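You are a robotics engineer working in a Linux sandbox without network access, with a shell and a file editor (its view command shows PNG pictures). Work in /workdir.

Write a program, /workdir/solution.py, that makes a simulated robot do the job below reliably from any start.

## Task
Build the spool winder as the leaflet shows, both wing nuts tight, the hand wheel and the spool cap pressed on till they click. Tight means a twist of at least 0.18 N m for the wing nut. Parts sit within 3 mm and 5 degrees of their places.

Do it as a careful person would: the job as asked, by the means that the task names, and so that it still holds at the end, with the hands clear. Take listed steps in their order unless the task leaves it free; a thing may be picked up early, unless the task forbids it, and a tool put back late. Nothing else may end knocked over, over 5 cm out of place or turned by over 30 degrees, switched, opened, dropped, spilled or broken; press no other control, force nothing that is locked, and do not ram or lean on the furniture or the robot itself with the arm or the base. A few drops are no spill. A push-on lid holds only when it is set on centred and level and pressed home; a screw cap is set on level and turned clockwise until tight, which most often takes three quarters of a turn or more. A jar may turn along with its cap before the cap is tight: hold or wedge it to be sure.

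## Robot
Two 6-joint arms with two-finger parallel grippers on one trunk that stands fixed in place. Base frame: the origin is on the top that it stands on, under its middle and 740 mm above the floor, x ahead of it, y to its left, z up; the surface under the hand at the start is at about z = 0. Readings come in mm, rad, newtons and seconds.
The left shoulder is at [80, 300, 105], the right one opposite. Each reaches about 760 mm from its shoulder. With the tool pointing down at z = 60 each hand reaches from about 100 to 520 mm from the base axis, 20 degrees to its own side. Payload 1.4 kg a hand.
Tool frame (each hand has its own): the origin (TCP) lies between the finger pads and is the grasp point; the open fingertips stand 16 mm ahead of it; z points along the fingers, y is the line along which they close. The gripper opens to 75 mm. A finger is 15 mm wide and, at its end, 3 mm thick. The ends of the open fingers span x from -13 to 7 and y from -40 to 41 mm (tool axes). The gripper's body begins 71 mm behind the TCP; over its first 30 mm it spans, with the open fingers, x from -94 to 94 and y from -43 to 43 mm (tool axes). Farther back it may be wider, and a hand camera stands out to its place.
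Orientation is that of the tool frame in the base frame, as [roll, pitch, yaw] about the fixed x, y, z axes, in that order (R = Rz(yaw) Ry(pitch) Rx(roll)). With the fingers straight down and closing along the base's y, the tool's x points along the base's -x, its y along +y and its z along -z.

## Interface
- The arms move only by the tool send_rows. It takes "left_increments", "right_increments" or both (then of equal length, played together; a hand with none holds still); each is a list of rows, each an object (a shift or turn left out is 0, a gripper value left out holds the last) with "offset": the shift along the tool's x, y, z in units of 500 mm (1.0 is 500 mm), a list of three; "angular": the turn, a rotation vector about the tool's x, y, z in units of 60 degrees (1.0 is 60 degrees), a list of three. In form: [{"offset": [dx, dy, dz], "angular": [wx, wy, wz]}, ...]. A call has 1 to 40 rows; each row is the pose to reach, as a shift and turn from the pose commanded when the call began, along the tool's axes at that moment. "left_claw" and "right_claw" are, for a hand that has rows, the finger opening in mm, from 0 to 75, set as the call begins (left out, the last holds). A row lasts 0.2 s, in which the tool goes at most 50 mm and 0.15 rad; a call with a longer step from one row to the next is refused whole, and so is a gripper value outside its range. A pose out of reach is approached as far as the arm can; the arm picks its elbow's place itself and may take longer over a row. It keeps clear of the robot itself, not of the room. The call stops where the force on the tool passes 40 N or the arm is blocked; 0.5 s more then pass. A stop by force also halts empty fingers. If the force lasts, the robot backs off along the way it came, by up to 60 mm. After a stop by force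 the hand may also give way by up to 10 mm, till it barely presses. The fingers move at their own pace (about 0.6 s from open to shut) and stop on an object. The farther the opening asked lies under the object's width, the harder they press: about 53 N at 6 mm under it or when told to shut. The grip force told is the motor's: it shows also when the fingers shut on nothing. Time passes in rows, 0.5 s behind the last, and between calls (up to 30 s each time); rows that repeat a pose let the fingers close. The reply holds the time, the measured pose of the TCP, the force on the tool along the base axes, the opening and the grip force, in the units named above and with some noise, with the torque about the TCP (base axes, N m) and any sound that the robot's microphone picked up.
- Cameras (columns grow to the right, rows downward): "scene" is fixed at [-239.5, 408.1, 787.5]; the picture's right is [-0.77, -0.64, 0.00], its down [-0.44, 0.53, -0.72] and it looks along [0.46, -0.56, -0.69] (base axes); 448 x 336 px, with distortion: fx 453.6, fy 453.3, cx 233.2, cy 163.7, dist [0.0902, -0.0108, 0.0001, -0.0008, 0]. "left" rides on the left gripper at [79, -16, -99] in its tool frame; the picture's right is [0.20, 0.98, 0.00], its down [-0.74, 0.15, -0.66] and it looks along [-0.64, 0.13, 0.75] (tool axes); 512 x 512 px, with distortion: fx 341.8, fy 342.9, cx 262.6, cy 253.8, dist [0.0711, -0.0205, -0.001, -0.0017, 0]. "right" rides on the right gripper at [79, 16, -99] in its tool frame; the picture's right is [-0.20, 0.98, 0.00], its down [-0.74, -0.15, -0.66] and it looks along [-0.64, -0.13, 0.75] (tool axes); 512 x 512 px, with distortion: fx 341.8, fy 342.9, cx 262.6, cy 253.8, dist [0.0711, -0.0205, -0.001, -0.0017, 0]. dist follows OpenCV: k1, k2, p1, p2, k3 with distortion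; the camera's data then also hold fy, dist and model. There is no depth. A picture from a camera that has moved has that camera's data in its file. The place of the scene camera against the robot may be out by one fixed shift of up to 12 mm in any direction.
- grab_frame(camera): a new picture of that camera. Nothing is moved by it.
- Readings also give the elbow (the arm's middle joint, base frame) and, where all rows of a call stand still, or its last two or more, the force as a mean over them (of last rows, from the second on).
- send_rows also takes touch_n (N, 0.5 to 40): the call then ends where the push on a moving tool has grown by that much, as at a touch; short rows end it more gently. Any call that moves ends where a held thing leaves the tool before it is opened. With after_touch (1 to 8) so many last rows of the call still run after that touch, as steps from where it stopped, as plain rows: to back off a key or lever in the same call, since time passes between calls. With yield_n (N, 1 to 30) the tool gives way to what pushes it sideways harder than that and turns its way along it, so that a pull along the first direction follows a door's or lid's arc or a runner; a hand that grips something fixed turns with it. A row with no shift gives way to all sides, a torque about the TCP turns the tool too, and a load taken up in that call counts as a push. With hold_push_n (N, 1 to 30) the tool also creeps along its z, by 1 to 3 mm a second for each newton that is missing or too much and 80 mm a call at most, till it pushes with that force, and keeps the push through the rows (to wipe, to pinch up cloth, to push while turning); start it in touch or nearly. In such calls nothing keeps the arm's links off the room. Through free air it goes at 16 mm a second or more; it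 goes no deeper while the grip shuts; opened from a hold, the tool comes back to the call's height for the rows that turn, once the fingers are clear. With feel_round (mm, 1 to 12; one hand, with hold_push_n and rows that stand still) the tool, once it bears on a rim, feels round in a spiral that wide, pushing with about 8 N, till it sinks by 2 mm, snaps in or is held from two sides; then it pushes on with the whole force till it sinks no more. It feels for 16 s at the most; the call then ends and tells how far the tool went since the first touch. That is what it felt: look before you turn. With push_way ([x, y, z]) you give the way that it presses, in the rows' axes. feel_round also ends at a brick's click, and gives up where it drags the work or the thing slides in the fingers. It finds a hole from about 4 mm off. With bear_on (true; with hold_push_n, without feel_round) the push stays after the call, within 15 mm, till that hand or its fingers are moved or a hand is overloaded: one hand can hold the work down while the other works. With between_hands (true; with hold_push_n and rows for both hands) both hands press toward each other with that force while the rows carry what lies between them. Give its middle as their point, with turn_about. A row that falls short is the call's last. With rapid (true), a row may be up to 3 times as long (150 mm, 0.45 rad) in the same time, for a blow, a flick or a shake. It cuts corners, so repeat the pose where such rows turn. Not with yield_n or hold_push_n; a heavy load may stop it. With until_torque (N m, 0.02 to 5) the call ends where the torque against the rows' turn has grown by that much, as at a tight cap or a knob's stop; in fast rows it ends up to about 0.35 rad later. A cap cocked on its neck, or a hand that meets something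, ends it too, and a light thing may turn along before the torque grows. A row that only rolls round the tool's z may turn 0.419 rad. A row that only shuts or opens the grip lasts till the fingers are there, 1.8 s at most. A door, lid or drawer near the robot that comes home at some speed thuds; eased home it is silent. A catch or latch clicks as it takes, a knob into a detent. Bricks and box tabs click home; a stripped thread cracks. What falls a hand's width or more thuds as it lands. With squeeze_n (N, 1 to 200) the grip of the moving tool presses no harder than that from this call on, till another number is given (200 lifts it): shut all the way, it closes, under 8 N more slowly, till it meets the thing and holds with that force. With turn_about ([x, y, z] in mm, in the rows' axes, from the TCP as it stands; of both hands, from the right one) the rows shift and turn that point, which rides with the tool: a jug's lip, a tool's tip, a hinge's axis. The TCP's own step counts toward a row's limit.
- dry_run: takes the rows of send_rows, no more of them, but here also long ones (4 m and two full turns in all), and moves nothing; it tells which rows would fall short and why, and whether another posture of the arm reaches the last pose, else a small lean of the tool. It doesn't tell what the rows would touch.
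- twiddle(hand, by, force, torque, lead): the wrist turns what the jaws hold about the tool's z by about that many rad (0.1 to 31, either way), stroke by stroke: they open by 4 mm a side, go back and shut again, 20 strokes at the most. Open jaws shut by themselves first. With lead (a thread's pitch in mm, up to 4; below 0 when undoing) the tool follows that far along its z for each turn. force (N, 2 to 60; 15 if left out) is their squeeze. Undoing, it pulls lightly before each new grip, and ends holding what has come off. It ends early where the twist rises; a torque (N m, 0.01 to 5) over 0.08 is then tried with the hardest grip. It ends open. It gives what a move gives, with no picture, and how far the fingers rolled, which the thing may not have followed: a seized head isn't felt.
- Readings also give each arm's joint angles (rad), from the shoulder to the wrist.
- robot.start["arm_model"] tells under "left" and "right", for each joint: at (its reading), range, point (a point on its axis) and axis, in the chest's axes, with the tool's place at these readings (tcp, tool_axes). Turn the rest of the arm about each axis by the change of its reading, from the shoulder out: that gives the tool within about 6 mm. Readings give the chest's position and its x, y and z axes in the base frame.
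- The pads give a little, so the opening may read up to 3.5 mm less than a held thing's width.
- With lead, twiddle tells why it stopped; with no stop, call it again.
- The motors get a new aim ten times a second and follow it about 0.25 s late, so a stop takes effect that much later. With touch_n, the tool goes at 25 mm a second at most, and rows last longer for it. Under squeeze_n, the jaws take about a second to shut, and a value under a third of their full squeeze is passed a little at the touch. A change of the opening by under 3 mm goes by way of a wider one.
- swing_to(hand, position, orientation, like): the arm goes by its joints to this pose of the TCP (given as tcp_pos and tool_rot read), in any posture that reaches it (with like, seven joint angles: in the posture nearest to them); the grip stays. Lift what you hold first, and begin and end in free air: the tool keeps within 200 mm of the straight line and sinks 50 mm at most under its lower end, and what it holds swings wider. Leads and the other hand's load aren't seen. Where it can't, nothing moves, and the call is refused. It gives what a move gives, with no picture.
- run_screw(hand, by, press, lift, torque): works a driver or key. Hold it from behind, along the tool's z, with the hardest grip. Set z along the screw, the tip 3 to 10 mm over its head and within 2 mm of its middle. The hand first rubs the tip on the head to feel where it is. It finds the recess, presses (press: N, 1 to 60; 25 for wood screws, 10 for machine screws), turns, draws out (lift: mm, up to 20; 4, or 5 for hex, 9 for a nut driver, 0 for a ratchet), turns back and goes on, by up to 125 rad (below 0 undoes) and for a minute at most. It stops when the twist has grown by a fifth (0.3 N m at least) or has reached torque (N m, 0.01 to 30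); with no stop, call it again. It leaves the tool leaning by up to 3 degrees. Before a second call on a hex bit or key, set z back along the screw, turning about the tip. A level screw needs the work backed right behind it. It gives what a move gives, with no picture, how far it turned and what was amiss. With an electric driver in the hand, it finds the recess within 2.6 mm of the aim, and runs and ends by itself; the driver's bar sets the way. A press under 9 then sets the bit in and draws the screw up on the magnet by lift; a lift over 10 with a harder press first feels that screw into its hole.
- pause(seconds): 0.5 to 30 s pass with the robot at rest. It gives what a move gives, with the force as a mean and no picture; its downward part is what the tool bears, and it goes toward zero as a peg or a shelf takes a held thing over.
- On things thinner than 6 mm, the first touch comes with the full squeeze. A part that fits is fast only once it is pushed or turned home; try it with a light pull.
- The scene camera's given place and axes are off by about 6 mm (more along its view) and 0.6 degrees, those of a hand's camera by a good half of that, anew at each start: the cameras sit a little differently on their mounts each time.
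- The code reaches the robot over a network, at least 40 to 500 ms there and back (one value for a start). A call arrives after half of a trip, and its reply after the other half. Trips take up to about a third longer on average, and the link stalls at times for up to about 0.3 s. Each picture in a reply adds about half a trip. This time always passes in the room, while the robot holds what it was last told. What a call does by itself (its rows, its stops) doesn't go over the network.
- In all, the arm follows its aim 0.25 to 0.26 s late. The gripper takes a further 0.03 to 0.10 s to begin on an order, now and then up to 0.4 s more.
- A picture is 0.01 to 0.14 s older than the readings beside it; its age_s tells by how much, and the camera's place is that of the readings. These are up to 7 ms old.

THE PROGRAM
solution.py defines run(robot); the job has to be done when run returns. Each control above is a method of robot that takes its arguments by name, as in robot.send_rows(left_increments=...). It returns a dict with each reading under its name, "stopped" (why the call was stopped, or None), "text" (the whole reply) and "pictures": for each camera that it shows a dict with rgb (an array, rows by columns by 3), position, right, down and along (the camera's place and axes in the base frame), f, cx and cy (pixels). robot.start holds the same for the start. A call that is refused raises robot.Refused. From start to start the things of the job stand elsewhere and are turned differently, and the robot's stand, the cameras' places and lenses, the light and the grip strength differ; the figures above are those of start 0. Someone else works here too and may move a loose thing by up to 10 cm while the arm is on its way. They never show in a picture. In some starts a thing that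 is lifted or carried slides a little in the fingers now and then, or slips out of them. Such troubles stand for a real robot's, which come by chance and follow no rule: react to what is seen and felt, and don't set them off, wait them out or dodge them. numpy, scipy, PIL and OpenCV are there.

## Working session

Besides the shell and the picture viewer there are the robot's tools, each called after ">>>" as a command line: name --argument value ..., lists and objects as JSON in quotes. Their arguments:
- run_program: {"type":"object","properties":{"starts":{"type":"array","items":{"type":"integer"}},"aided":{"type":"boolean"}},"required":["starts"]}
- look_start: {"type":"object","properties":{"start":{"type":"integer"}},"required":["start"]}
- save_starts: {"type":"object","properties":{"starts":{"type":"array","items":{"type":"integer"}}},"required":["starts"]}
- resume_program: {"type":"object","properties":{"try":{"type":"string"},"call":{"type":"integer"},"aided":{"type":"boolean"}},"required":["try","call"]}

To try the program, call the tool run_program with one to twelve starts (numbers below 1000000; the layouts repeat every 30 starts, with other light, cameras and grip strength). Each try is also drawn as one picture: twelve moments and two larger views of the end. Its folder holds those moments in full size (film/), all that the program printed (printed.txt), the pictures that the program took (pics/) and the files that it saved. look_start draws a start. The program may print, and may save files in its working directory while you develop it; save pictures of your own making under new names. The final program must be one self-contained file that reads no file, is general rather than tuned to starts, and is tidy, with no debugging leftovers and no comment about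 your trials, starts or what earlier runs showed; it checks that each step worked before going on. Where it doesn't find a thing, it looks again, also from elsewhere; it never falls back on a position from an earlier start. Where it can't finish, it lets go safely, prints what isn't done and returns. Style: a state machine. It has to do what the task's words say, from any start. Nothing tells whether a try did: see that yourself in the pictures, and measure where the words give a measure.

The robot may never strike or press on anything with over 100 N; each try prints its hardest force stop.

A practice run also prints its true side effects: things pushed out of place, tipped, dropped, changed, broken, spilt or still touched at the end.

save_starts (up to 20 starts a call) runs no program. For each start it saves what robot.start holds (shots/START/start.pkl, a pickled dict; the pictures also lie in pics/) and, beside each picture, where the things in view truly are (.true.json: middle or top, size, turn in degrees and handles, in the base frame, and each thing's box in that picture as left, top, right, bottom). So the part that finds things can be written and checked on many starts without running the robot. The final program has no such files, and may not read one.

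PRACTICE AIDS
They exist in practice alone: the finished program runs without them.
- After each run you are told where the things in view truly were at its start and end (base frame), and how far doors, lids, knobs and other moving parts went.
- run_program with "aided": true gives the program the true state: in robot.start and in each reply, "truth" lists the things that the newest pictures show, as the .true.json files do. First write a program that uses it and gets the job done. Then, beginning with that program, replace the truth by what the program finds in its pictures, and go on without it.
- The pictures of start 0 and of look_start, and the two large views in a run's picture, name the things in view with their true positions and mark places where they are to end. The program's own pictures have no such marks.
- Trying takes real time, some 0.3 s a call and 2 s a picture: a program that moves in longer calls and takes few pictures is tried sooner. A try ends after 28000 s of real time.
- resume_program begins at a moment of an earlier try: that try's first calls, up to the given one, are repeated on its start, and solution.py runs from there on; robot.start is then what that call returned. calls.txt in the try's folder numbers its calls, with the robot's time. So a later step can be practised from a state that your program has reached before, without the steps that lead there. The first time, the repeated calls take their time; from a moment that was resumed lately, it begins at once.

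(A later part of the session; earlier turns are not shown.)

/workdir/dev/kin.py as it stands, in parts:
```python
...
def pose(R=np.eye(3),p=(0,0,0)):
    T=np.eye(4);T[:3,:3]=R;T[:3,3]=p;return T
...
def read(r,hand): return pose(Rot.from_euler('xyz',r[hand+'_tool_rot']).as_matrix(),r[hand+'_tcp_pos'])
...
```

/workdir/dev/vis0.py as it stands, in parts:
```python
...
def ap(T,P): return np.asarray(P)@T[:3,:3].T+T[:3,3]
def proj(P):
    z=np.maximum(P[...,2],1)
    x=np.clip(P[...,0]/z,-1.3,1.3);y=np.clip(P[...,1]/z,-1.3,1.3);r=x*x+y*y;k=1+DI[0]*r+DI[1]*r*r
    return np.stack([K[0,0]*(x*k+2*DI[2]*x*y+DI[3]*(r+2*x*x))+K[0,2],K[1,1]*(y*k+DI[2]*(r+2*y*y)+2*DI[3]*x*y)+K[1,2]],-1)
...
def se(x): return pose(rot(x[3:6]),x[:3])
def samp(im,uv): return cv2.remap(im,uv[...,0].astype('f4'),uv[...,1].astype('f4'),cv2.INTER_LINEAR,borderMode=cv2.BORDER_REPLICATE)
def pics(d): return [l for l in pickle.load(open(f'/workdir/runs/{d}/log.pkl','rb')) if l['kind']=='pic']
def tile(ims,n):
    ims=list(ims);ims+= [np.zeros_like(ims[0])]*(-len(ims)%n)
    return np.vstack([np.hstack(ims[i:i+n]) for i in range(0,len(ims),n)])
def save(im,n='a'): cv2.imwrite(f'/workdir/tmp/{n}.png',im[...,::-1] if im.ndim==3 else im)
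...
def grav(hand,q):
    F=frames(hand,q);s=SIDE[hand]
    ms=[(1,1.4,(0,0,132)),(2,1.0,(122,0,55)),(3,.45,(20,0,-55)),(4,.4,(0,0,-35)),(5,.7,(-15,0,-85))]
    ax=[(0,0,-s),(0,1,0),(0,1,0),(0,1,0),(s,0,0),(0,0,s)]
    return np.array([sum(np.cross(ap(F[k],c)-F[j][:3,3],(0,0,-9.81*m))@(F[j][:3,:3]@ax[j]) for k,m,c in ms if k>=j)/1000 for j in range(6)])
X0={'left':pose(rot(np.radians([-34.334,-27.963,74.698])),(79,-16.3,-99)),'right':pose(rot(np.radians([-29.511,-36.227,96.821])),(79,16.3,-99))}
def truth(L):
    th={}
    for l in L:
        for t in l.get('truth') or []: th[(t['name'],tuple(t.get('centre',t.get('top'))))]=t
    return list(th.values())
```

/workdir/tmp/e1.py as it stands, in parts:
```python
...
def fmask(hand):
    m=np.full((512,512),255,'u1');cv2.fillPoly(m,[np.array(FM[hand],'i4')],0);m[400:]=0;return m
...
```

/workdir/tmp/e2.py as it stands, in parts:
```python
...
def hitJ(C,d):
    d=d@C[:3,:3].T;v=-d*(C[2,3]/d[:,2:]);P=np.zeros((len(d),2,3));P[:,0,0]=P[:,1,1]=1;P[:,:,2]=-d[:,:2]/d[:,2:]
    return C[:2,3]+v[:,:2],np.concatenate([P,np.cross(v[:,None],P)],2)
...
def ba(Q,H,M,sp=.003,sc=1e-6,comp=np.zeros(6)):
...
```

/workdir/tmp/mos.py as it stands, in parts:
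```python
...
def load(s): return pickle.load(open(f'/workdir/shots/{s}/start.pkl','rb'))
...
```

```bash
cd /workdir && cat > tmp/e3.py <<'E'
import sys; sys.path.insert(0,'dev');sys.path.insert(0,'tmp')
from e2 import *
for st,o in ((10,1),(1,0)):
    Q,H,M=pickle.load(open(f'tmp/M{st}.pkl','rb'))
    x,sd,res,Cs,G=ba(Q,H,M,sc=1e-6,sp=.01);print(res)
    for i in range(15*o,15*o+15): print((Q[i]*57.3).round(),x[36:].reshape(-1,6)[i]*1e3,sd[36:].reshape(-1,6)[i,4].round(4))
E
python3 tmp/e3.py
```

```text
0.22212691472572033
[-45.  25.  64.  77.  91.   0.] [ -7.8  -5.8   6.9   3.7 -19.6   2.1] 0.0031
[-15.  26.  62.  78.  90.   0.] [  1.7  -4.9  -0.8   5.2 -10.2   0.6] 0.0031
[15. 25. 62. 78. 90.  0.] [ 0.7 -4.6  0.5  3.8  2.8 -4.9] 0.003
[45. 25. 63. 78. 90. -0.] [ 2.6 -0.8  8.6 -1.  16.1 -5.7] 0.0028
[ 62.  14.  82.  84.  90. -17.] [ 1.   6.6  6.5 -2.  19.9  1.4] 0.0029
[ 50.   7.  92.  85. 101. -69.] [ 2.4  6.5 -2.3 -2.1  8.1  3.8] 0.0049
[22. 14. 83. 84. 90. -9.] [ 1.1  1.9 -9.3 -0.2  9.6 -0.7] 0.0028
[-15.   7.  92.  84.  79.  69.] [-0.3 -1.1 -5.3  2.1 -2.  -2.3] 0.005
[-21.  13.  83.  84.  90.   9.] [ -0.1  -0.9  -8.8   3.2 -10.6   1.4] 0.0028
[-60.  14.  82.  84.  91.   0.] [ -4.2  -4.6   9.   -1.3 -23.2  -0.6] 0.003
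[-70. -13. 109.  84.  90.   0.] [  3.   -1.7   5.6   3.4 -26.    3.6] 0.003
[-25. -13. 109.  84.  89.   0.] [ -0.8  -0.5  -6.9  -3.3 -14.1   3.1] 0.0027
[ 25. -13. 109.  83.  89.  -1.] [-0.7  4.5 -8.9 -5.5  9.6  2.1] 0.0027
[ 70. -13. 109.  84.  90.  -1.] [-3.9 10.   2.7 -4.7 21.5 -2.3] 0.0028
[ 30. -13.  90.  82.  90.   0.] [ 4.9 -4.7  4.3 -2.7 15.5  1.6] 0.0033
0.2862476214037457
[-45.  25.  63.  78.  90.   0.] [-2.  -3.   7.5  7.9 -9.8  5.3] 0.004
[-15.  25.  63.  78.  90.   0.] [ 1.  -3.9  4.6  4.7 -9.4  1. ] 0.0047
[15. 25. 63. 78. 90.  0.] [-0.2 -2.6  0.5  4.8 -0.4 -2.3] 0.0033
[45. 25. 62. 78. 89.  0.] [ 0.1  1.   5.1  1.8 12.1 -4.6] 0.0029
[ 62.  15.  82.  84.  90. -17.] [-2.8  5.   3.1 -4.4 14.9 -0. ] 0.0029
[ 50.   7.  92.  85. 101. -69.] [ 3.3  7.6 -6.6 -4.2  8.1  6. ] 0.0049
[21. 13. 83. 84. 91. -9.] [-1.4 -4.4 -1.2 -6.5  8.1  0.4] 0.0028
[-15.   7.  92.  85.  79.  69.] [-1.6 -1.2 -2.9 -3.7 -3.  -3.8] 0.0051
[-21.  14.  82.  84.  90.   9.] [  0.6   0.3  -7.7   3.8 -12.4  -1.9] 0.003
[-60.  14.  82.  84.  90.   0.] [  0.8  -1.9   6.3   1.5 -14.    3. ] 0.0038
[-70. -13. 109.  84.  90.   0.] [  1.4  -2.6   2.7   6.3 -20.   -1.5] 0.0031
[-25. -13. 110.  84.  90.   0.] [  0.4   1.   -9.3   2.5 -12.    2. ] 0.0028
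[ 25. -13. 109.  84.  89.   0.] [ -1.2   3.1 -10.   -2.2   5.8   2.7] 0.0028
[ 70. -13. 109.  84.  90.  -0.] [-7.2  9.7 -1.8 -5.9 16.5 -4.3] 0.0028
[ 30. -13.  90.  82.  90.   0.] [ 6.9 -7.8 10.1 -5.4 13.9  0.8] 0.0034
```

```bash
cd /workdir && cat > tmp/e4.py <<'E'
import sys; sys.path.insert(0,'dev');sys.path.insert(0,'tmp')
from e2 import *
GR=dict(off=[.04]*6,cam=[3]*3+[.005]*3,comp=[1e-6,.003,.003,.02,.02,1e-6],base=[3,3,3,.02,.02,1e-6],gain=[.01]*6,link=[1.5]*4,skew=[.01]*4)
SL={};n=0
for k,v in GR.items(): SL[k]=slice(n,n+len(v));n+=len(v)
NP=n;QM=np.array([0,.2,1.5,1.4,1.57,0])
def cam(h,q,G,x,pl):
    s=SIDE[h];q=q+x[SL['off']]+x[SL['comp']]*G+x[SL['gain']]*(q-QM)+pl;l=x[SL['link']];k=x[SL['skew']];c=x[SL['cam']]
    T=pose(p=(60,300*s,0))@se(x[SL['base']])@pose(rz(-s*q[0])@rx(k[0]),(0,0,105))@pose(ry(q[1]),(20,0,0))@pose(rx(k[1])@ry(q[2]-np.pi/2),(0,0,264+l[0]))@pose(rz(k[2])@ry(q[3]-np.pi/2),(245+l[1],l[2],60))@pose(rx(s*(q[4]-np.pi/2))@ry(k[3])@rz(s*q[5]),(0,0,-74+l[3]))@pose(DOWN,(-44,0,-166.25))
    return T@pose(rot(c[3:])@X0[h][:3,:3],X0[h][:3,3]+c[:3])
def dif(A,B): R=A[:3,:3]@B[:3,:3].T;return np.r_[A[:3,3]-B[:3,3],R[2,1],R[0,2],R[1,0]]
def ba(Q,H,M,use,sp=.003):
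    N=len(Q);x=np.zeros(2*NP+6*N);G=np.array([grav(h,q) for h,q in zip(H,Q)])
    s1=np.concatenate([np.array(v)*(1 if k in use else 1e-4) for k,v in GR.items()])
    sig=np.r_[s1,s1,np.tile(np.ones(6)*sp,N)]
    for it in range(7):
        Cs=[]
        if it in(0,3):Js=[]
        for i,(h,q) in enumerate(zip(H,Q)):
            o=NP*(h=='right');xa=x[o:o+NP];pl=x[2*NP+6*i:][:6];C=cam(h,q,G[i],xa,pl);Cs.append(C)
            if it in(0,3):
                D=np.zeros((6,len(x)));D[:,o:o+NP]=np.array([dif(cam(h,q,G[i],xa+e*1e-6,pl),C)*1e6 for e in np.eye(NP)]).T;D[:,2*NP+6*i:2*NP+6*i+6]=D[:,o:o+6];Js.append(D)
        A=np.diag(1/sig**2);b=-x/sig**2;rs=[]
        for (i,j),(a,c,n) in M.items():
            p,Jp=hitJ(Cs[i],a);q,Jq=hitJ(Cs[j],c);r=(p-q).ravel();s=max(.7,20*.35**it);w=1/(1+(r/s)**2)/.35**2
            J=np.hstack([Jp.reshape(-1,6),-Jq.reshape(-1,6)]);D=np.vstack([Js[i],Js[j]]);A+=D.T@((J.T*w)@J)@D;b-=D.T@(J.T@(w*r));rs.append(r)
        x+=np.linalg.solve(A,b)
    r=np.concatenate(rs);ev=.5*((x/sig)**2).sum()+.5*(.7/.35)**2*np.log1p((r/.7)**2).sum()+.5*np.linalg.slogdet(A*np.outer(sig,sig))[1]
    return x,np.sqrt(np.diag(np.linalg.inv(A))),np.median(np.abs(r)),Cs,ev
if __name__=='__main__':
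  B=('off','cam','base')
  for st in range(8):
    Q,H,M=pickle.load(open(f'tmp/M{st}.pkl','rb'))
    x,sd,res,Cs,e0=ba(Q,H,M,B)
    print(st,'%.2f'%res,{k:round(ba(Q,H,M,B+(k,))[4]-e0) for k in ('comp','gain','link','skew')},[round(ba(Q,H,M,B+('comp',),sp)[4]-e0) for sp in (.0015,np.array([2.5,.5,.5,2,2,2])*1e-3)])
    x,sd,res,Cs,e0=ba(Q,H,M,tuple(GR),np.array([2.5,.7,.7,2,2,2])*1e-3)
    for o in (0,1):
        xa=x[o*NP:][:NP];print('  ',*[f"{k} {(xa[SL[k]]*np.where(np.array(GR[k])<1,1e3,1)).round().astype(int)}" for k in GR],'play',x[2*NP:].reshape(-1,6)[o*15:][:15].std(0)*1e3)
  print(*[f"{k} {(sd[SL[k]]*np.where(np.array(GR[k])<1,1e3,1))}" for k in GR])
E
python3 tmp/e4.py
```

```text
0 0.23 {'comp': 6, 'gain': -20, 'link': -75, 'skew': 0} [-4, -3]
   off [ 26 -10  24 -62   0  35] cam [-11   0   2   3   3   0] comp [ 0  0  0 -1 11  0] base [ -1 -11  -6   2  -3   0] gain [ 1  3 -9 -4 -3 -4] link [-9 -6  0 -1] skew [ -1   4   0 -23] play [1.6 0.6 0.5 1.6 1.3 1.7]
   off [-37   2  19  17 -28  17] cam [ 1  1 -5 -2  5  0] comp [ 0  0 -1  3 15  0] base [  1  11  -7  -3 -11   0] gain [  1   4 -12   1  -3  -3] link [-9 -7  1  0] skew [  1  -2   6 -19] play [2.  0.6 0.5 1.5 1.2 1.5]
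1 0.29 {'comp': 2, 'gain': -34, 'link': -92, 'skew': 2} [-3, -5]
   off [-32  15 -13  61 -31  41] cam [ 2  3 -6  0  2 -2] comp [ 0  0  0  5 16  0] base [  1 -11 -11   1 -23   0] gain [  0   0 -15  -6  -3  -6] link [-9 -8  0 -1] skew [  0   2  -1 -22] play [2.2 0.6 0.6 1.8 1.7 0.8]
   off [ 26  13   9 -21 -11 -12] cam [-3  1 -3  2 -1 -1] comp [ 0 -1 -2  2 17  0] base [ -1  11  -7   1 -23   0] gain [-1  4 -9 -4 -4 -6] link [-10  -8   0   0] skew [  0  -1   3 -21] play [2.2 0.5 0.5 1.7 1.3 1.2]
2 0.24 {'comp': 6, 'gain': -19, 'link': -73, 'skew': 1} [-5, 11]
   off [ 10   6  17   0  36 -56] cam [-3  0 -5 -3  0  1] comp [ 0 -1 -2  2 14  0] base [  1 -14  -6  -2 -11   0] gain [ 1  6 -8 -2 -4 -3] link [-9 -7  0  1] skew [  0   2   5 -17] play [2.1 0.6 0.4 1.5 1.6 1.2]
   off [ 5 17 15 -9 -1 -5] cam [ 1 -1 -9  2  2  0] comp [ 0 -1 -2  0 -2  0] base [ -1  14  -9   1 -26   0] gain [  0   5 -12  -7   0  -6] link [-8 -7  0  1] skew [  0  -3   5 -19] play [1.5 0.9 0.6 1.3 1.3 1.3]
3 0.25 {'comp': 1, 'gain': -23, 'link': -75, 'skew': 2} [-15, -24]
   off [-15   7  13  55 -25 -86] cam [-2 -2 -5 -2 -3  2] comp [ 0  0 -2  7 18  0] base [  1 -13  -7   0 -13   0] gain [ 1  4 -6  0 -4 -3] link [-9 -7  0  0] skew [  1   3  -5 -15] play [2.2 0.6 0.4 1.6 1.4 1.2]
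   off [19 12 12 29 31 13] cam [-2 -4 -5  4  0  1] comp [ 0 -1 -2  6 18  0] base [ -1  13  -7   3 -15   0] gain [ -1   4 -11  -2  -4  -3] link [-8 -7  1  0] skew [  0  -4   6 -16] play [2.1 0.4 0.4 1.1 1.4 1.1]
4 0.25 {'comp': 4, 'gain': -22, 'link': -86, 'skew': 1} [-16, -11]
   off [ 14   4  14  -4  24 -22] cam [-4 -3 -3 -3  1  1] comp [ 0  0 -1  0 26  0] base [  0 -13  -6  -3 -20   0] gain [-1  4 -4 -3 -5 -2] link [-10  -7   0   0] skew [  1   3  -6 -19] play [2.5 0.6 0.5 1.4 1.2 1.2]
   off [ 4 11 14 19 12 -7] cam [ 0  1 -6  3  6 -1] comp [ 0 -1 -3  7  2  0] base [  0  13  -6   1 -15   0] gain [ 0  6 -6 -5 -2 -4] link [-9 -8  0  0] skew [  0  -3   0 -14] play [1.4 0.6 0.5 1.6 1.2 1. ]
5 0.21 {'comp': 6, 'gain': -16, 'link': -69, 'skew': 1} [7, -2]
   off [ 18   5  -3 -25  25 -20] cam [-3  3 -4 -2 -1 -1] comp [ 0  0 -1  0 10  0] base [  0 -10  -7   0 -15   0] gain [ 0  3 -7 -3 -3 -6] link [-8 -6  0  0] skew [ -1   4  -3 -21] play [2.4 0.4 0.4 1.6 1.7 1.5]
   off [-14   9   8 -12 -24  35] cam [-8  2  0 -5 -2 -1] comp [ 0  0 -2  2 17  0] base [  0  10  -7  -2 -14   0] gain [-2  3 -7 -2 -3 -3] link [-9 -7  1  0] skew [  4  -4  -1 -21] play [2.5 0.8 0.5 1.4 1.1 1.7]
6 0.21 {'comp': 3, 'gain': -20, 'link': -71, 'skew': 3} [-4, 55]
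   off [ 36  14  13  11  10 -46] cam [-3  1 -3  7  1  0] comp [ 0  0 -5  3 13  0] base [ -2 -10  -6   0 -18   0] gain [ 1  8 -2 -2 -4 -3] link [-9 -7  0  0] skew [ -2   3  -1 -12] play [2.  0.9 0.8 1.3 1.4 0.9]
   off [-27  -4  43  81 -14   3] cam [-2 -3 -8 -2  4  1] comp [ 0  0 -3  7 21  0] base [ 2 10 -8  2 -6  0] gain [ 2 10 -8 -3 -6 -4] link [-8 -7 -1  1] skew [  0   1  -5 -12] play [1.6 1.1 0.8 2.1 1.7 1.2]
7 0.27 {'comp': 0, 'gain': -37, 'link': -104, 'skew': -1} [-9, -19]
   off [  6  11  17  59  21 -54] cam [-4  3 -2  1  4  0] comp [ 0  0 -3  8 21  0] base [  1 -14  -9   0 -23   0] gain [  0   6 -10  -4  -4  -2] link [-11  -8   1   0] skew [ -1   2   2 -16] play [2.1 0.5 0.6 1.6 1.4 1.1]
   off [ 6  7 15 34 -9 44] cam [-3 -2 -4 -3  4  1] comp [ 0  0  0  5 16  0] base [ -1  14  -9   0 -17   0] gain [  0   3 -11   0  -5  -4] link [-10  -8   0   0] skew [  1  -3   0 -24] play [2.1 0.4 0.4 1.5 1.4 1.4]
off [ 6.3  7.8 17.  13.1  4.3  7.9] cam [0.5 0.6 1.9 1.5 2.2 4.9] comp [ 0.   1.1  2.5  3.4 12.   0. ] base [2.7 2.3 1.1 0.8 1.1 0. ] gain [1.2 8.9 3.6 9.3 9.3 2. ] link [1.  1.  1.1 1.4] skew [4.1 2.6 6.7 8.6]
```

```bash
cd /workdir && python3 - <<'E'
s=open('tmp/e4.py').read()
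s=s.replace("p,Jp=hitJ(Cs[i],a);q,Jq=hitJ(Cs[j],c);r=(p-q).ravel();s=max(.7,20*.35**it);w=1/(1+(r/s)**2)/.35**2","r1,J1=transfer(Cs[i],Cs[j],a,c);r2,J2=transfer(Cs[j],Cs[i],c,a);r=np.r_[r1,r2];s=max(.7,20*.35**it);w=.5/(1+(r/s)**2)/.35**2")
s=s.replace("J=np.hstack([Jp.reshape(-1,6),-Jq.reshape(-1,6)])","J=np.vstack([J1,np.roll(J2,6,1)])").replace("+.5*(.7/.35)**2","+.25*(.7/.35)**2")
s=s.replace("def ba(Q,H,M,use","""def transfer(A,B,a,b):
    p,Jp=hitJ(A,a);v=np.c_[p,0*p[:,0]]-B[:3,3];P=v@B[:3,:3];u=P[:,:2]/P[:,2:]
    D=(B[:3,:2].T[None]-u[:,:,None]*B[:3,2])/P[:,2,None,None]
    return 342*(u-b[:,:2]/b[:,2:]).ravel(),342*np.concatenate([D[:,:,:2]@Jp,-D,-np.cross(v[:,None],D)],2).reshape(-1,12)
def ba(Q,H,M,use""").replace("range(8)","range(6)")
open('tmp/e4.py','w').write(s)
E
python3 tmp/e4.py
```

```text
0 0.27 {'comp': 4, 'gain': 4, 'link': 3, 'skew': 4} [-15, -21]
   off [ 26 -14  16 -88  -3  33] cam [-7  0  4  3  4  0] comp [ 0  1  1  3 10  0] base [-1  1  2  4 -2  0] gain [ 3  1  6 -1 -3 -2] link [-1  1  0 -1] skew [ 0  5  0 -6] play [1.6 0.5 0.4 1.1 1.5 1.9]
   off [-41   0   7  -2 -28  18] cam [ 6  2 -2 -1  5  0] comp [ 0  1  0  4 17  0] base [  1  -1  -2  -3 -11   0] gain [ 2  1 -3  0 -3 -1] link [0 0 1 0] skew [ 1 -2  6  0] play [1.9 0.5 0.5 1.4 1.4 1.3]
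1 0.34 {'comp': 2, 'gain': 6, 'link': 3, 'skew': 5} [-17, -24]
   off [-35  16 -20  32 -33  41] cam [ 7  2 -4  0  3 -2] comp [ 0  1  2  8 17  0] base [  1   2  -4   2 -22   0] gain [ 1 -3 -2 -4 -3 -4] link [ 0 -1  0  0] skew [ 1  3 -1 -6] play [2.1 0.6 0.5 1.4 1.6 0.7]
   off [ 26  10  -6 -40 -12 -14] cam [ 2  2  1  3 -1 -1] comp [ 0  1 -1  6 16  0] base [ -1  -2   0   0 -22   0] gain [ 0  1  4 -2 -3 -4] link [-1  0  0 -1] skew [ 0 -2  1 -2] play [2.3 0.5 0.4 1.4 1.6 1.4]
2 0.26 {'comp': 2, 'gain': 3, 'link': 2, 'skew': 4} [-20, -9]
   off [  7   4  10 -24  35 -58] cam [ 2 -1 -3 -3  0  1] comp [ 0  1 -1  6 14  0] base [  0  -2   1  -1 -11   0] gain [ 3  4  4 -2 -4 -1] link [0 0 0 1] skew [-1  3  7  0] play [2.  0.6 0.3 1.3 1.7 1.1]
   off [  6  13   0 -26  -1  -6] cam [ 6  0 -5  2  3  0] comp [ 0  1 -1  5  0  0] base [  0   2  -3   1 -25   0] gain [ 1  3  0 -6  0 -3] link [1 1 0 1] skew [ 0 -3  5  0] play [1.5 0.9 0.5 1.  1.3 1.5]
3 0.28 {'comp': -1, 'gain': 6, 'link': 3, 'skew': 4} [-31, -46]
   off [-17   5   6  34 -25 -86] cam [ 2 -3 -2 -2 -2  2] comp [ 0  1 -1  9 18  0] base [  0  -2  -2   1 -13   0] gain [ 2  2  1 -1 -4  0] link [0 0 0 0] skew [ 0  3 -5  5] play [2.2 0.5 0.3 1.3 1.4 1.1]
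   off [18  8  2 10 31 12] cam [ 2 -3 -2  4  0  1] comp [ 0  0  0  8 18  0] base [  0   2  -2   2 -15   0] gain [ 1  1 -2 -2 -4 -1] link [1 0 1 0] skew [ 0 -4  5  2] play [2.1 0.4 0.3 0.6 1.4 1.2]
4 0.28 {'comp': 1, 'gain': 7, 'link': 3, 'skew': 4} [-33, -34]
   off [ 14   2   2 -23  23 -23] cam [ 0 -4  1 -3  1  2] comp [ 0  1  1  2 27  0] base [  0  -1  -1  -2 -20   0] gain [ 1  2  6 -3 -5  1] link [-1  1  0  0] skew [ 1  3 -5  0] play [2.5 0.6 0.3 1.1 1.4 1. ]
   off [ 2  8  4 -2 12 -8] cam [ 5  2 -3  3  7 -1] comp [ 0  0 -2  9  3  0] base [  0   1  -1   1 -16   0] gain [ 1  3  3 -6 -2 -2] link [0 0 0 0] skew [ 0 -3 -1  6] play [1.4 0.5 0.3 1.2 1.2 0.9]
5 0.24 {'comp': 4, 'gain': 8, 'link': 3, 'skew': 4} [-8, -22]
   off [ 16   3 -14 -42  24 -22] cam [ 1  2  0 -2  0 -1] comp [ 0  1  0  3 11  0] base [  0   0  -1   1 -15   0] gain [ 1  1  3 -3 -3 -4] link [0 1 0 0] skew [-1  4 -1 -3] play [2.2 0.3 0.3 1.2 1.8 1.8]
   off [-14   7   0 -32 -25  35] cam [-4  3  3 -5 -2 -1] comp [ 0  1 -1  5 17  0] base [  0   0  -1  -2 -14   0] gain [-1  1  2 -2 -2 -1] link [ 0  0  1 -1] skew [ 3 -5 -2 -2] play [2.5 0.7 0.5 1.2 1.3 1.9]
off [ 7.2  7.7 16.4 12.8  4.3  7.8] cam [0.5 0.7 1.8 1.5 2.2 4.9] comp [ 0.   1.1  2.4  3.3 11.8  0. ] base [3.  2.3 1.2 0.7 0.9 0. ] gain [1.1 8.9 3.6 9.2 9.3 2. ] link [1.  1.  1.1 1.4] skew [3.9 2.6 6.7 8.5]
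```

```bash
cd /workdir && python3 - <<'E'
s=open('tmp/e4.py').read()
s=s.replace("skew=[.01]*4)","skew=[.01]*4,flex=[.003,.003])").replace("@se(x[SL['base']])@","@se(x[SL['base']])@pose(rot(np.r_[x[SL['flex']]*G[1]*(np.sin(s*q[0]),np.cos(q[0])),0]))@").replace("x[SL['comp']]*G","(x[SL['comp']]+(0,.0005,.0005,.015,.015,0))*G")
s=s[:s.index("if __name__")]+'''
if __name__=='__main__':
  B=('off','cam','base');sp=np.array([2.3,.7,.7,1.5,1.5,1.5])*1e-3
  for st in range(8):
    Q,H,M=pickle.load(open(f'tmp/M{st}.pkl','rb'))
    x,sd,res,Cs,e0=ba(Q,H,M,B,sp)
    x,sd,res,Cs,e1=ba(Q,H,M,B+('flex',),sp);print(st,e1-e0)
    for o in (0,1):
        xa=x[o*NP:][:NP];print('  ',*[f"{k} {(xa[SL[k]]*np.where(np.array(GR[k])<1,1e3,1))}" for k in B+('flex',)],'play',x[2*NP:].reshape(-1,6)[o*15:][:15].std(0)*1e3)
'''
open('tmp/e4.py','w').write(s)
E
python3 tmp/e4.py
```

```text
0 7.03470926071077
   off [ 27.6 -11.1  25.3 -99.8   4.6  33.7] cam [-7.4 -0.4  6.   4.3  2.1 -0.1] base [-0.5  0.8  3.2  1.4 -1.6 -0. ] flex [ 0.4 -0. ] play [2.3 0.6 0.5 2.2 1.5 1.7]
   off [-39.1   0.8   3.8  -1.9 -28.2  13.2] cam [ 5.6  2.  -0.8 -1.1  3.1 -0.2] base [  0.5  -0.8  -0.6  -3.2 -10.5  -0. ] flex [0.3 0.1] play [2.2 0.4 0.6 2.2 1.3 1.4]
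1 8.306351592912506
   off [-34.8  13.8  -3.9  18.6 -28.9  39.4] cam [ 7.5  2.  -4.5  0.4  1.6 -1.6] base [  0.6   2.3  -1.    1.5 -22.2   0. ] flex [0.4 0.3] play [2.4 0.6 0.5 1.8 1.5 1. ]
   off [ 25.4  10.7   4.9 -60.2  -9.9 -15.7] cam [ 2.   2.1 -0.2  2.5 -2.7 -0.9] base [ -0.6  -2.3   1.8   1.  -21.8   0. ] flex [ 0.2 -0.1] play [2.3 0.5 0.6 2.2 1.3 1.4]
2 1.936735402406157
   off [  6.3   4.    4.1 -22.2  39.7 -53.1] cam [ 1.7 -0.7 -1.8 -1.6 -1.8  1. ] base [ -0.   -2.7   1.6  -1.9 -11.2  -0. ] flex [0.2 0. ] play [2.6 0.6 0.5 2.  1.6 0.8]
   off [  7.1  10.4   9.7 -43.8   1.6 -11.4] cam [ 5.8 -0.4 -7.4  2.1  4.5  0.2] base [  0.    2.7   0.2   1.9 -25.9   0. ] flex [0.5 0.5] play [1.6 0.9 0.5 1.9 1.5 1.6]
3 7.78827784799978
   off [-16.    4.4   2.2  34.8 -22.  -90.7] cam [ 1.9 -3.  -1.7 -2.5 -4.2  2.4] base [  0.3  -1.9  -0.9  -0.3 -11.9   0. ] flex [ 0.3 -0.1] play [2.6 0.5 0.3 1.5 1.4 1. ]
   off [20.7  5.6  1.9  7.7 34.   7.7] cam [ 1.9 -2.8 -2.1  4.4 -1.6  1.2] base [ -0.3   1.9  -0.3   2.8 -13.8   0. ] flex [ 0.3 -0. ] play [2.3 0.3 0.3 1.3 1.3 1.2]
4 5.191467666971221
   off [ 15.7   4.5   8.2 -26.9  27.5 -28.5] cam [-0.2 -3.6  2.  -3.1 -2.9  1.7] base [  0.1  -1.5   0.2  -3.4 -18.6   0. ] flex [ 0.5 -0.1] play [2.6 0.7 0.6 2.3 1.2 0.9]
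   off [ 1.3  4.5  3.  -9.3 15.5 -7.6] cam [ 4.3  2.1 -4.1  3.2  7.9 -0.6] base [ -0.1   1.5   0.3   1.  -14.7  -0. ] flex [0.3 0.1] play [1.6 0.6 0.4 1.9 1.1 1. ]
5 7.57341008648018
   off [ 16.4   2.9  -7.2 -55.5  28.1 -23.9] cam [ 1.   2.5 -0.3 -1.7 -1.7 -0.5] base [ -0.2   0.3   0.8  -0.1 -14.1  -0. ] flex [0.5 0.2] play [2.3 0.4 0.5 2.3 1.8 1.8]
   off [-13.7   6.3   0.1 -38.6 -22.5  36.4] cam [-4.1  2.9  4.6 -5.9 -4.4 -0.6] base [  0.2  -0.3  -0.   -1.5 -13.8  -0. ] flex [ 0. -0.] play [2.9 0.8 0.5 2.  1.1 1.7]
6 -7.890225786832161
   off [ 36.7   9.9  -8.7 -11.2  11.1 -48.8] cam [ 0.3  1.  -0.3  6.8 -0.8  0.4] base [ -1.1   0.8   0.3   0.2 -18.9  -0. ] flex [0.2 0.2] play [2.3 1.  0.9 2.4 1.5 0.9]
   off [-32.4 -10.8  23.4  67.7 -13.4   6. ] cam [ 2.5 -2.3 -5.3 -2.6  1.7  1. ] base [ 1.1 -0.8 -2.4  2.3 -3.4 -0. ] flex [1.  0.3] play [2.  1.1 0.7 2.3 1.7 1.3]
7 1.7693334062150825
   off [  0.5   6.8  11.6  24.9  23.1 -54.4] cam [ 1.3  2.6 -0.   0.7  3.2 -0.1] base [  0.1  -0.8  -0.9  -0.7 -20.3   0. ] flex [0.7 0.2] play [2.6 0.4 0.5 1.5 1.4 1. ]
   off [ 5.9  4.4  6.2  9.1 -7.3 41.8] cam [ 1.9 -1.5  0.9 -2.4  3.1  1.3] base [ -0.1   0.8  -1.   -0.3 -17.3   0. ] flex [0.4 0.3] play [2.4 0.3 0.3 1.5 1.4 1.3]
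```

```bash
cd /workdir
cat > tmp/e5.py <<'E'
import sys; sys.path.insert(0,'dev');sys.path.insert(0,'tmp')
from e4 import *
from e1 import fmask
GR['base']=[1,1,2,.02,.02,1e-6]
B=('off','cam','base');sp=np.array([2.3,.7,.7,2,1.5,1.5])*1e-3
ims=[]
for st in range(12):
    Q,H,M=pickle.load(open(f'tmp/M{st}.pkl','rb'));A=pics(f'009_start{st}');L=[l for l in A if l['tag']=='survey']
    x,sd,res,Cs,e0=ba(Q,H,M,B,sp);pickle.dump((Cs,x),open(f'tmp/C{st}.pkl','wb'))
    if st not in(0,4,6,9): continue
    g=np.stack(np.meshgrid(np.arange(500,-800,-1.3),np.arange(700,0,-1.3))[::-1],-1);g=np.dstack([g,0*g[...,0]]);best=np.zeros(g.shape[:2]);im=np.zeros(g.shape,'u1')
    for l,C in zip(L,Cs):
        P=ap(inv(C),g);uv=proj(P).astype('f4');w=(cv2.remap(fmask(l['hand']),uv[...,0],uv[...,1],0)>0)*(P[...,2]>50)*C[2,3]/np.linalg.norm(P,axis=2)
        k=w>best;best[k]=w[k];im[k]=samp(l['pic']['rgb'],uv)[k]
    for t in truth(A):
        c=t['centre'];cv2.drawMarker(im,(int((500-c[1])/1.3),int((700-c[0])/1.3)),(255,0,255),cv2.MARKER_CROSS,7)
    ims.append(im)
    if st==0: print([(t['name'],t['centre'],t['size']) for t in truth(A) if not any(k in t['name'] for k in('gear','steel','pillar','guide','wing'))])
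save(tile(ims,2))
E
python3 tmp/e5.py
```

```text
[('winder base', [348.0, -108.0, 23.0], [230.0, 108.0, 45.0]), ('winder bridge', [458.0, -188.0, 4.0], [222.0, 26.0, 8.0]), ('empty sample spool', [170.0, -282.0, 13.0], [58.0, 58.0, 26.0]), ('hand wheel', [362.0, -307.0, 21.0], [56.0, 56.0, 41.0]), ('spool collar', [162.0, -457.0, 4.0], [36.0, 36.0, 8.0])]
```

View /workdir/tmp/a.png

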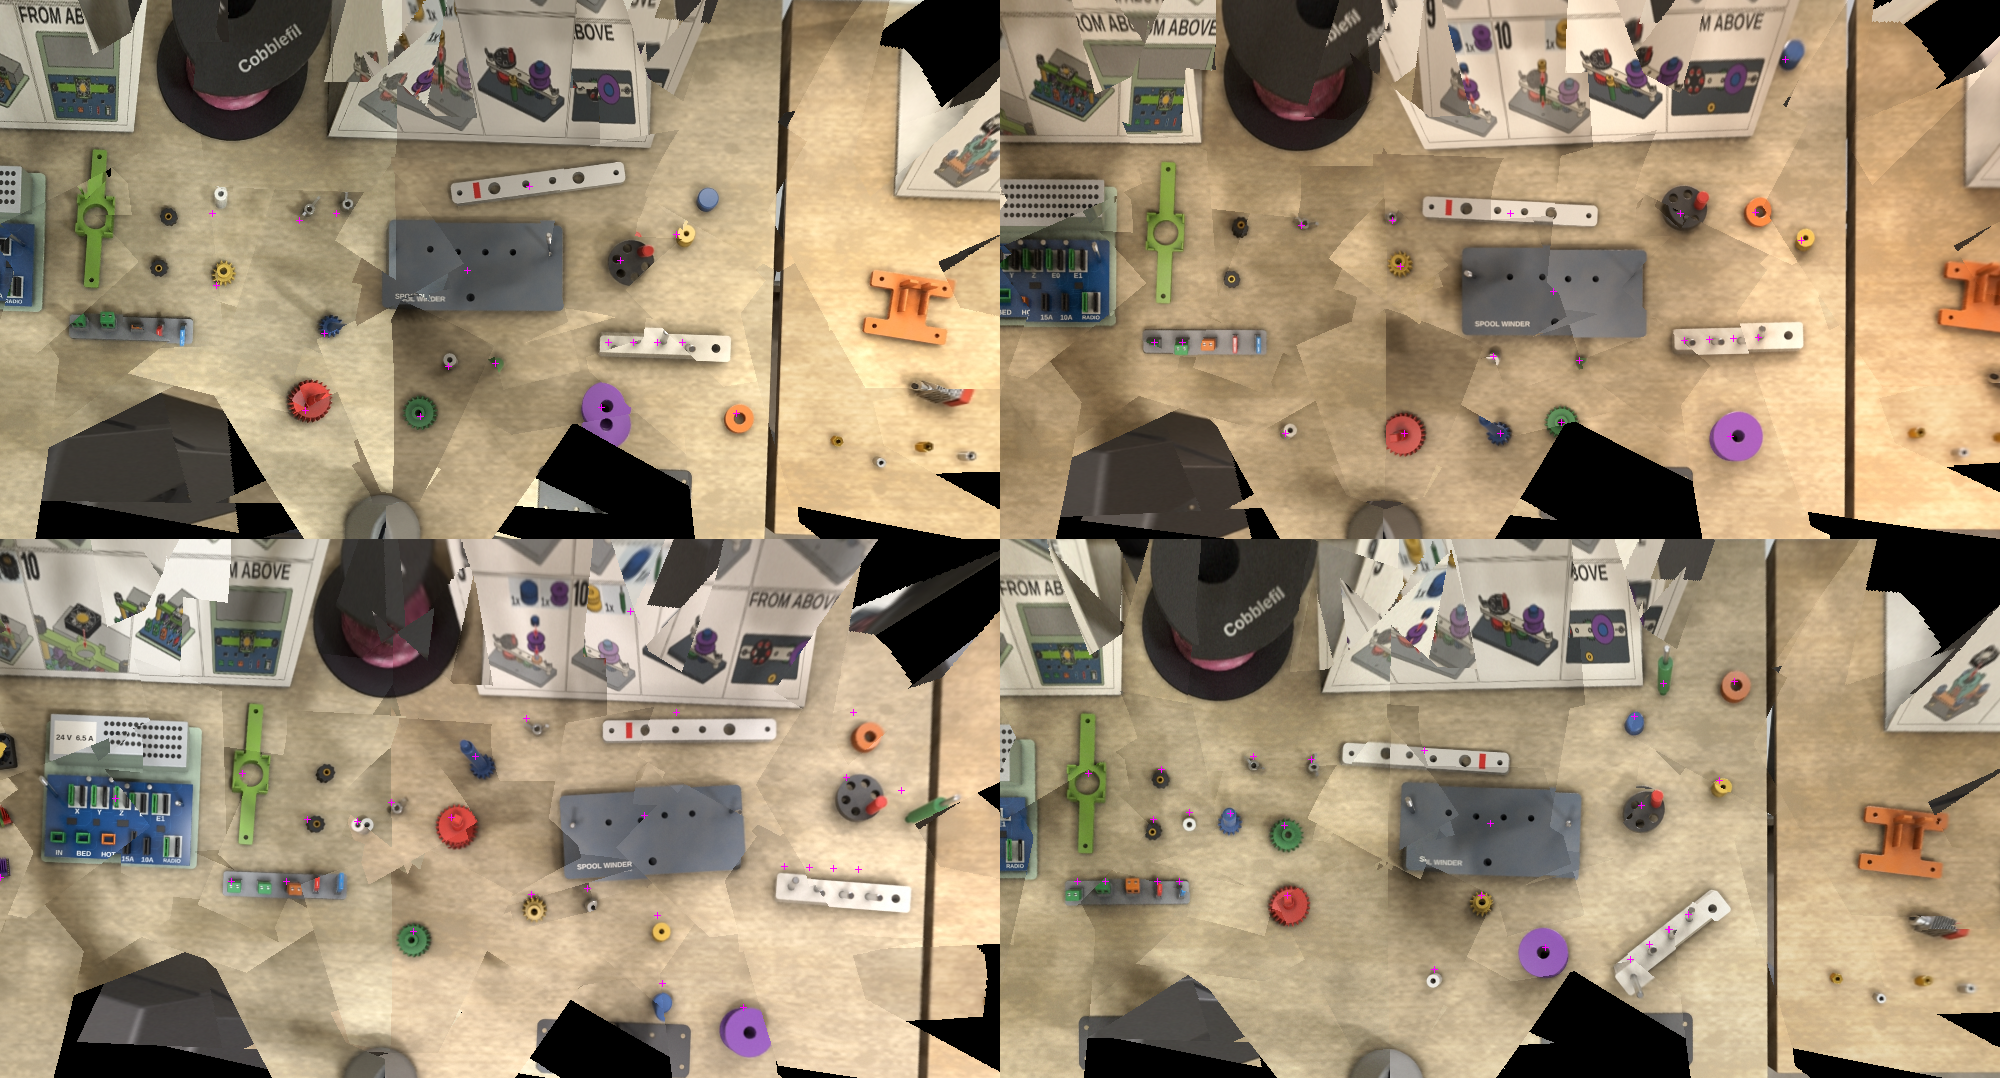

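```bash
cd /workdir && ls && cat solution.py && ls dev tmp runs | head -150
```

```text
dev
pics
runs
shots
solution.py
start0
tmp
import sys; sys.path.insert(0,'/workdir/dev')
from mo import *
def run(robot):
    log=[]; so=sys.stdout; sys.stdout=open('out.txt','w')
    try: go(robot,log)
    finally: pickle.dump(log,open('log.pkl','wb')); sys.stdout.close(); sys.stdout=so
V=[(390,-45,175,15,0),(390,-15,175,15,0),(390,15,175,15,0),(390,45,175,15,0),
   (290,60,155,0,20),(280,35,160,-12,85),(290,20,155,0,10),(280,0,160,-12,-85),(290,-20,155,0,-10),(290,-60,155,0,0),
   (165,-70,155,0,0),(165,-25,155,0,0),(165,25,155,0,0),(165,70,155,0,0),(230,30,240,22,0)]
def go(robot,log):
    for hand in ('left','right'):
        a=Arm(robot,hand,log);s=SIDE[hand]
        for r,az,z,tilt,yaw in V:
            az,tilt,yaw=np.radians([-s*az,tilt,-s*yaw])
            try: a.swing(pose(grip(az+yaw,tilt),(60+r*np.cos(az),300*s+r*np.sin(az),z)));a.show();a.pic('survey')
            except robot.Refused as e: print(e)
        a.swing(pose(grip(0),(225,300*s,155)))
        for w in (75,40,10,0):
            a.rows([a.cmd]*2,claw=w);a.show();a.pic('finger')
    a.pic('scene','scene')
    r=robot.dry_run(right_increments=[dict(offset=[0,0,.1]),dict(offset=[.3,0,.1])]);print(r['text'],r.keys())
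dev:
__pycache__
kin.py
mo.py
vis0.py

runs:
002_start0
004_start0
005_start0
005_start3
006_start14
006_start6
007_start6
008_start1
008_start26
009_start0
009_start1
009_start10
009_start11
009_start2
009_start3
009_start4
009_start5
009_start6
009_start7
009_start8
009_start9

tmp:
C0.pkl
C1.pkl
C10.pkl
C11.pkl
C2.pkl
C3.pkl
C4.pkl
C5.pkl
C6.pkl
C7.pkl
C8.pkl
C9.pkl
M0.pkl
M1.pkl
M10.pkl
M11.pkl
M2.pkl
M3.pkl
M4.pkl
M5.pkl
M6.pkl
M7.pkl
M8.pkl
M9.pkl
a.png
am.py
b.png
b1.py
b2.pkl
b2.py
b3.py
b4.py
c1.py
c2.py
d1.py
e1.py
e2.py
e3.py
e4.py
e5.py
lay.py
m0.png
m1.png
m2.png
m3.png
m4.png
mos.py
s0.png
ws.py
```

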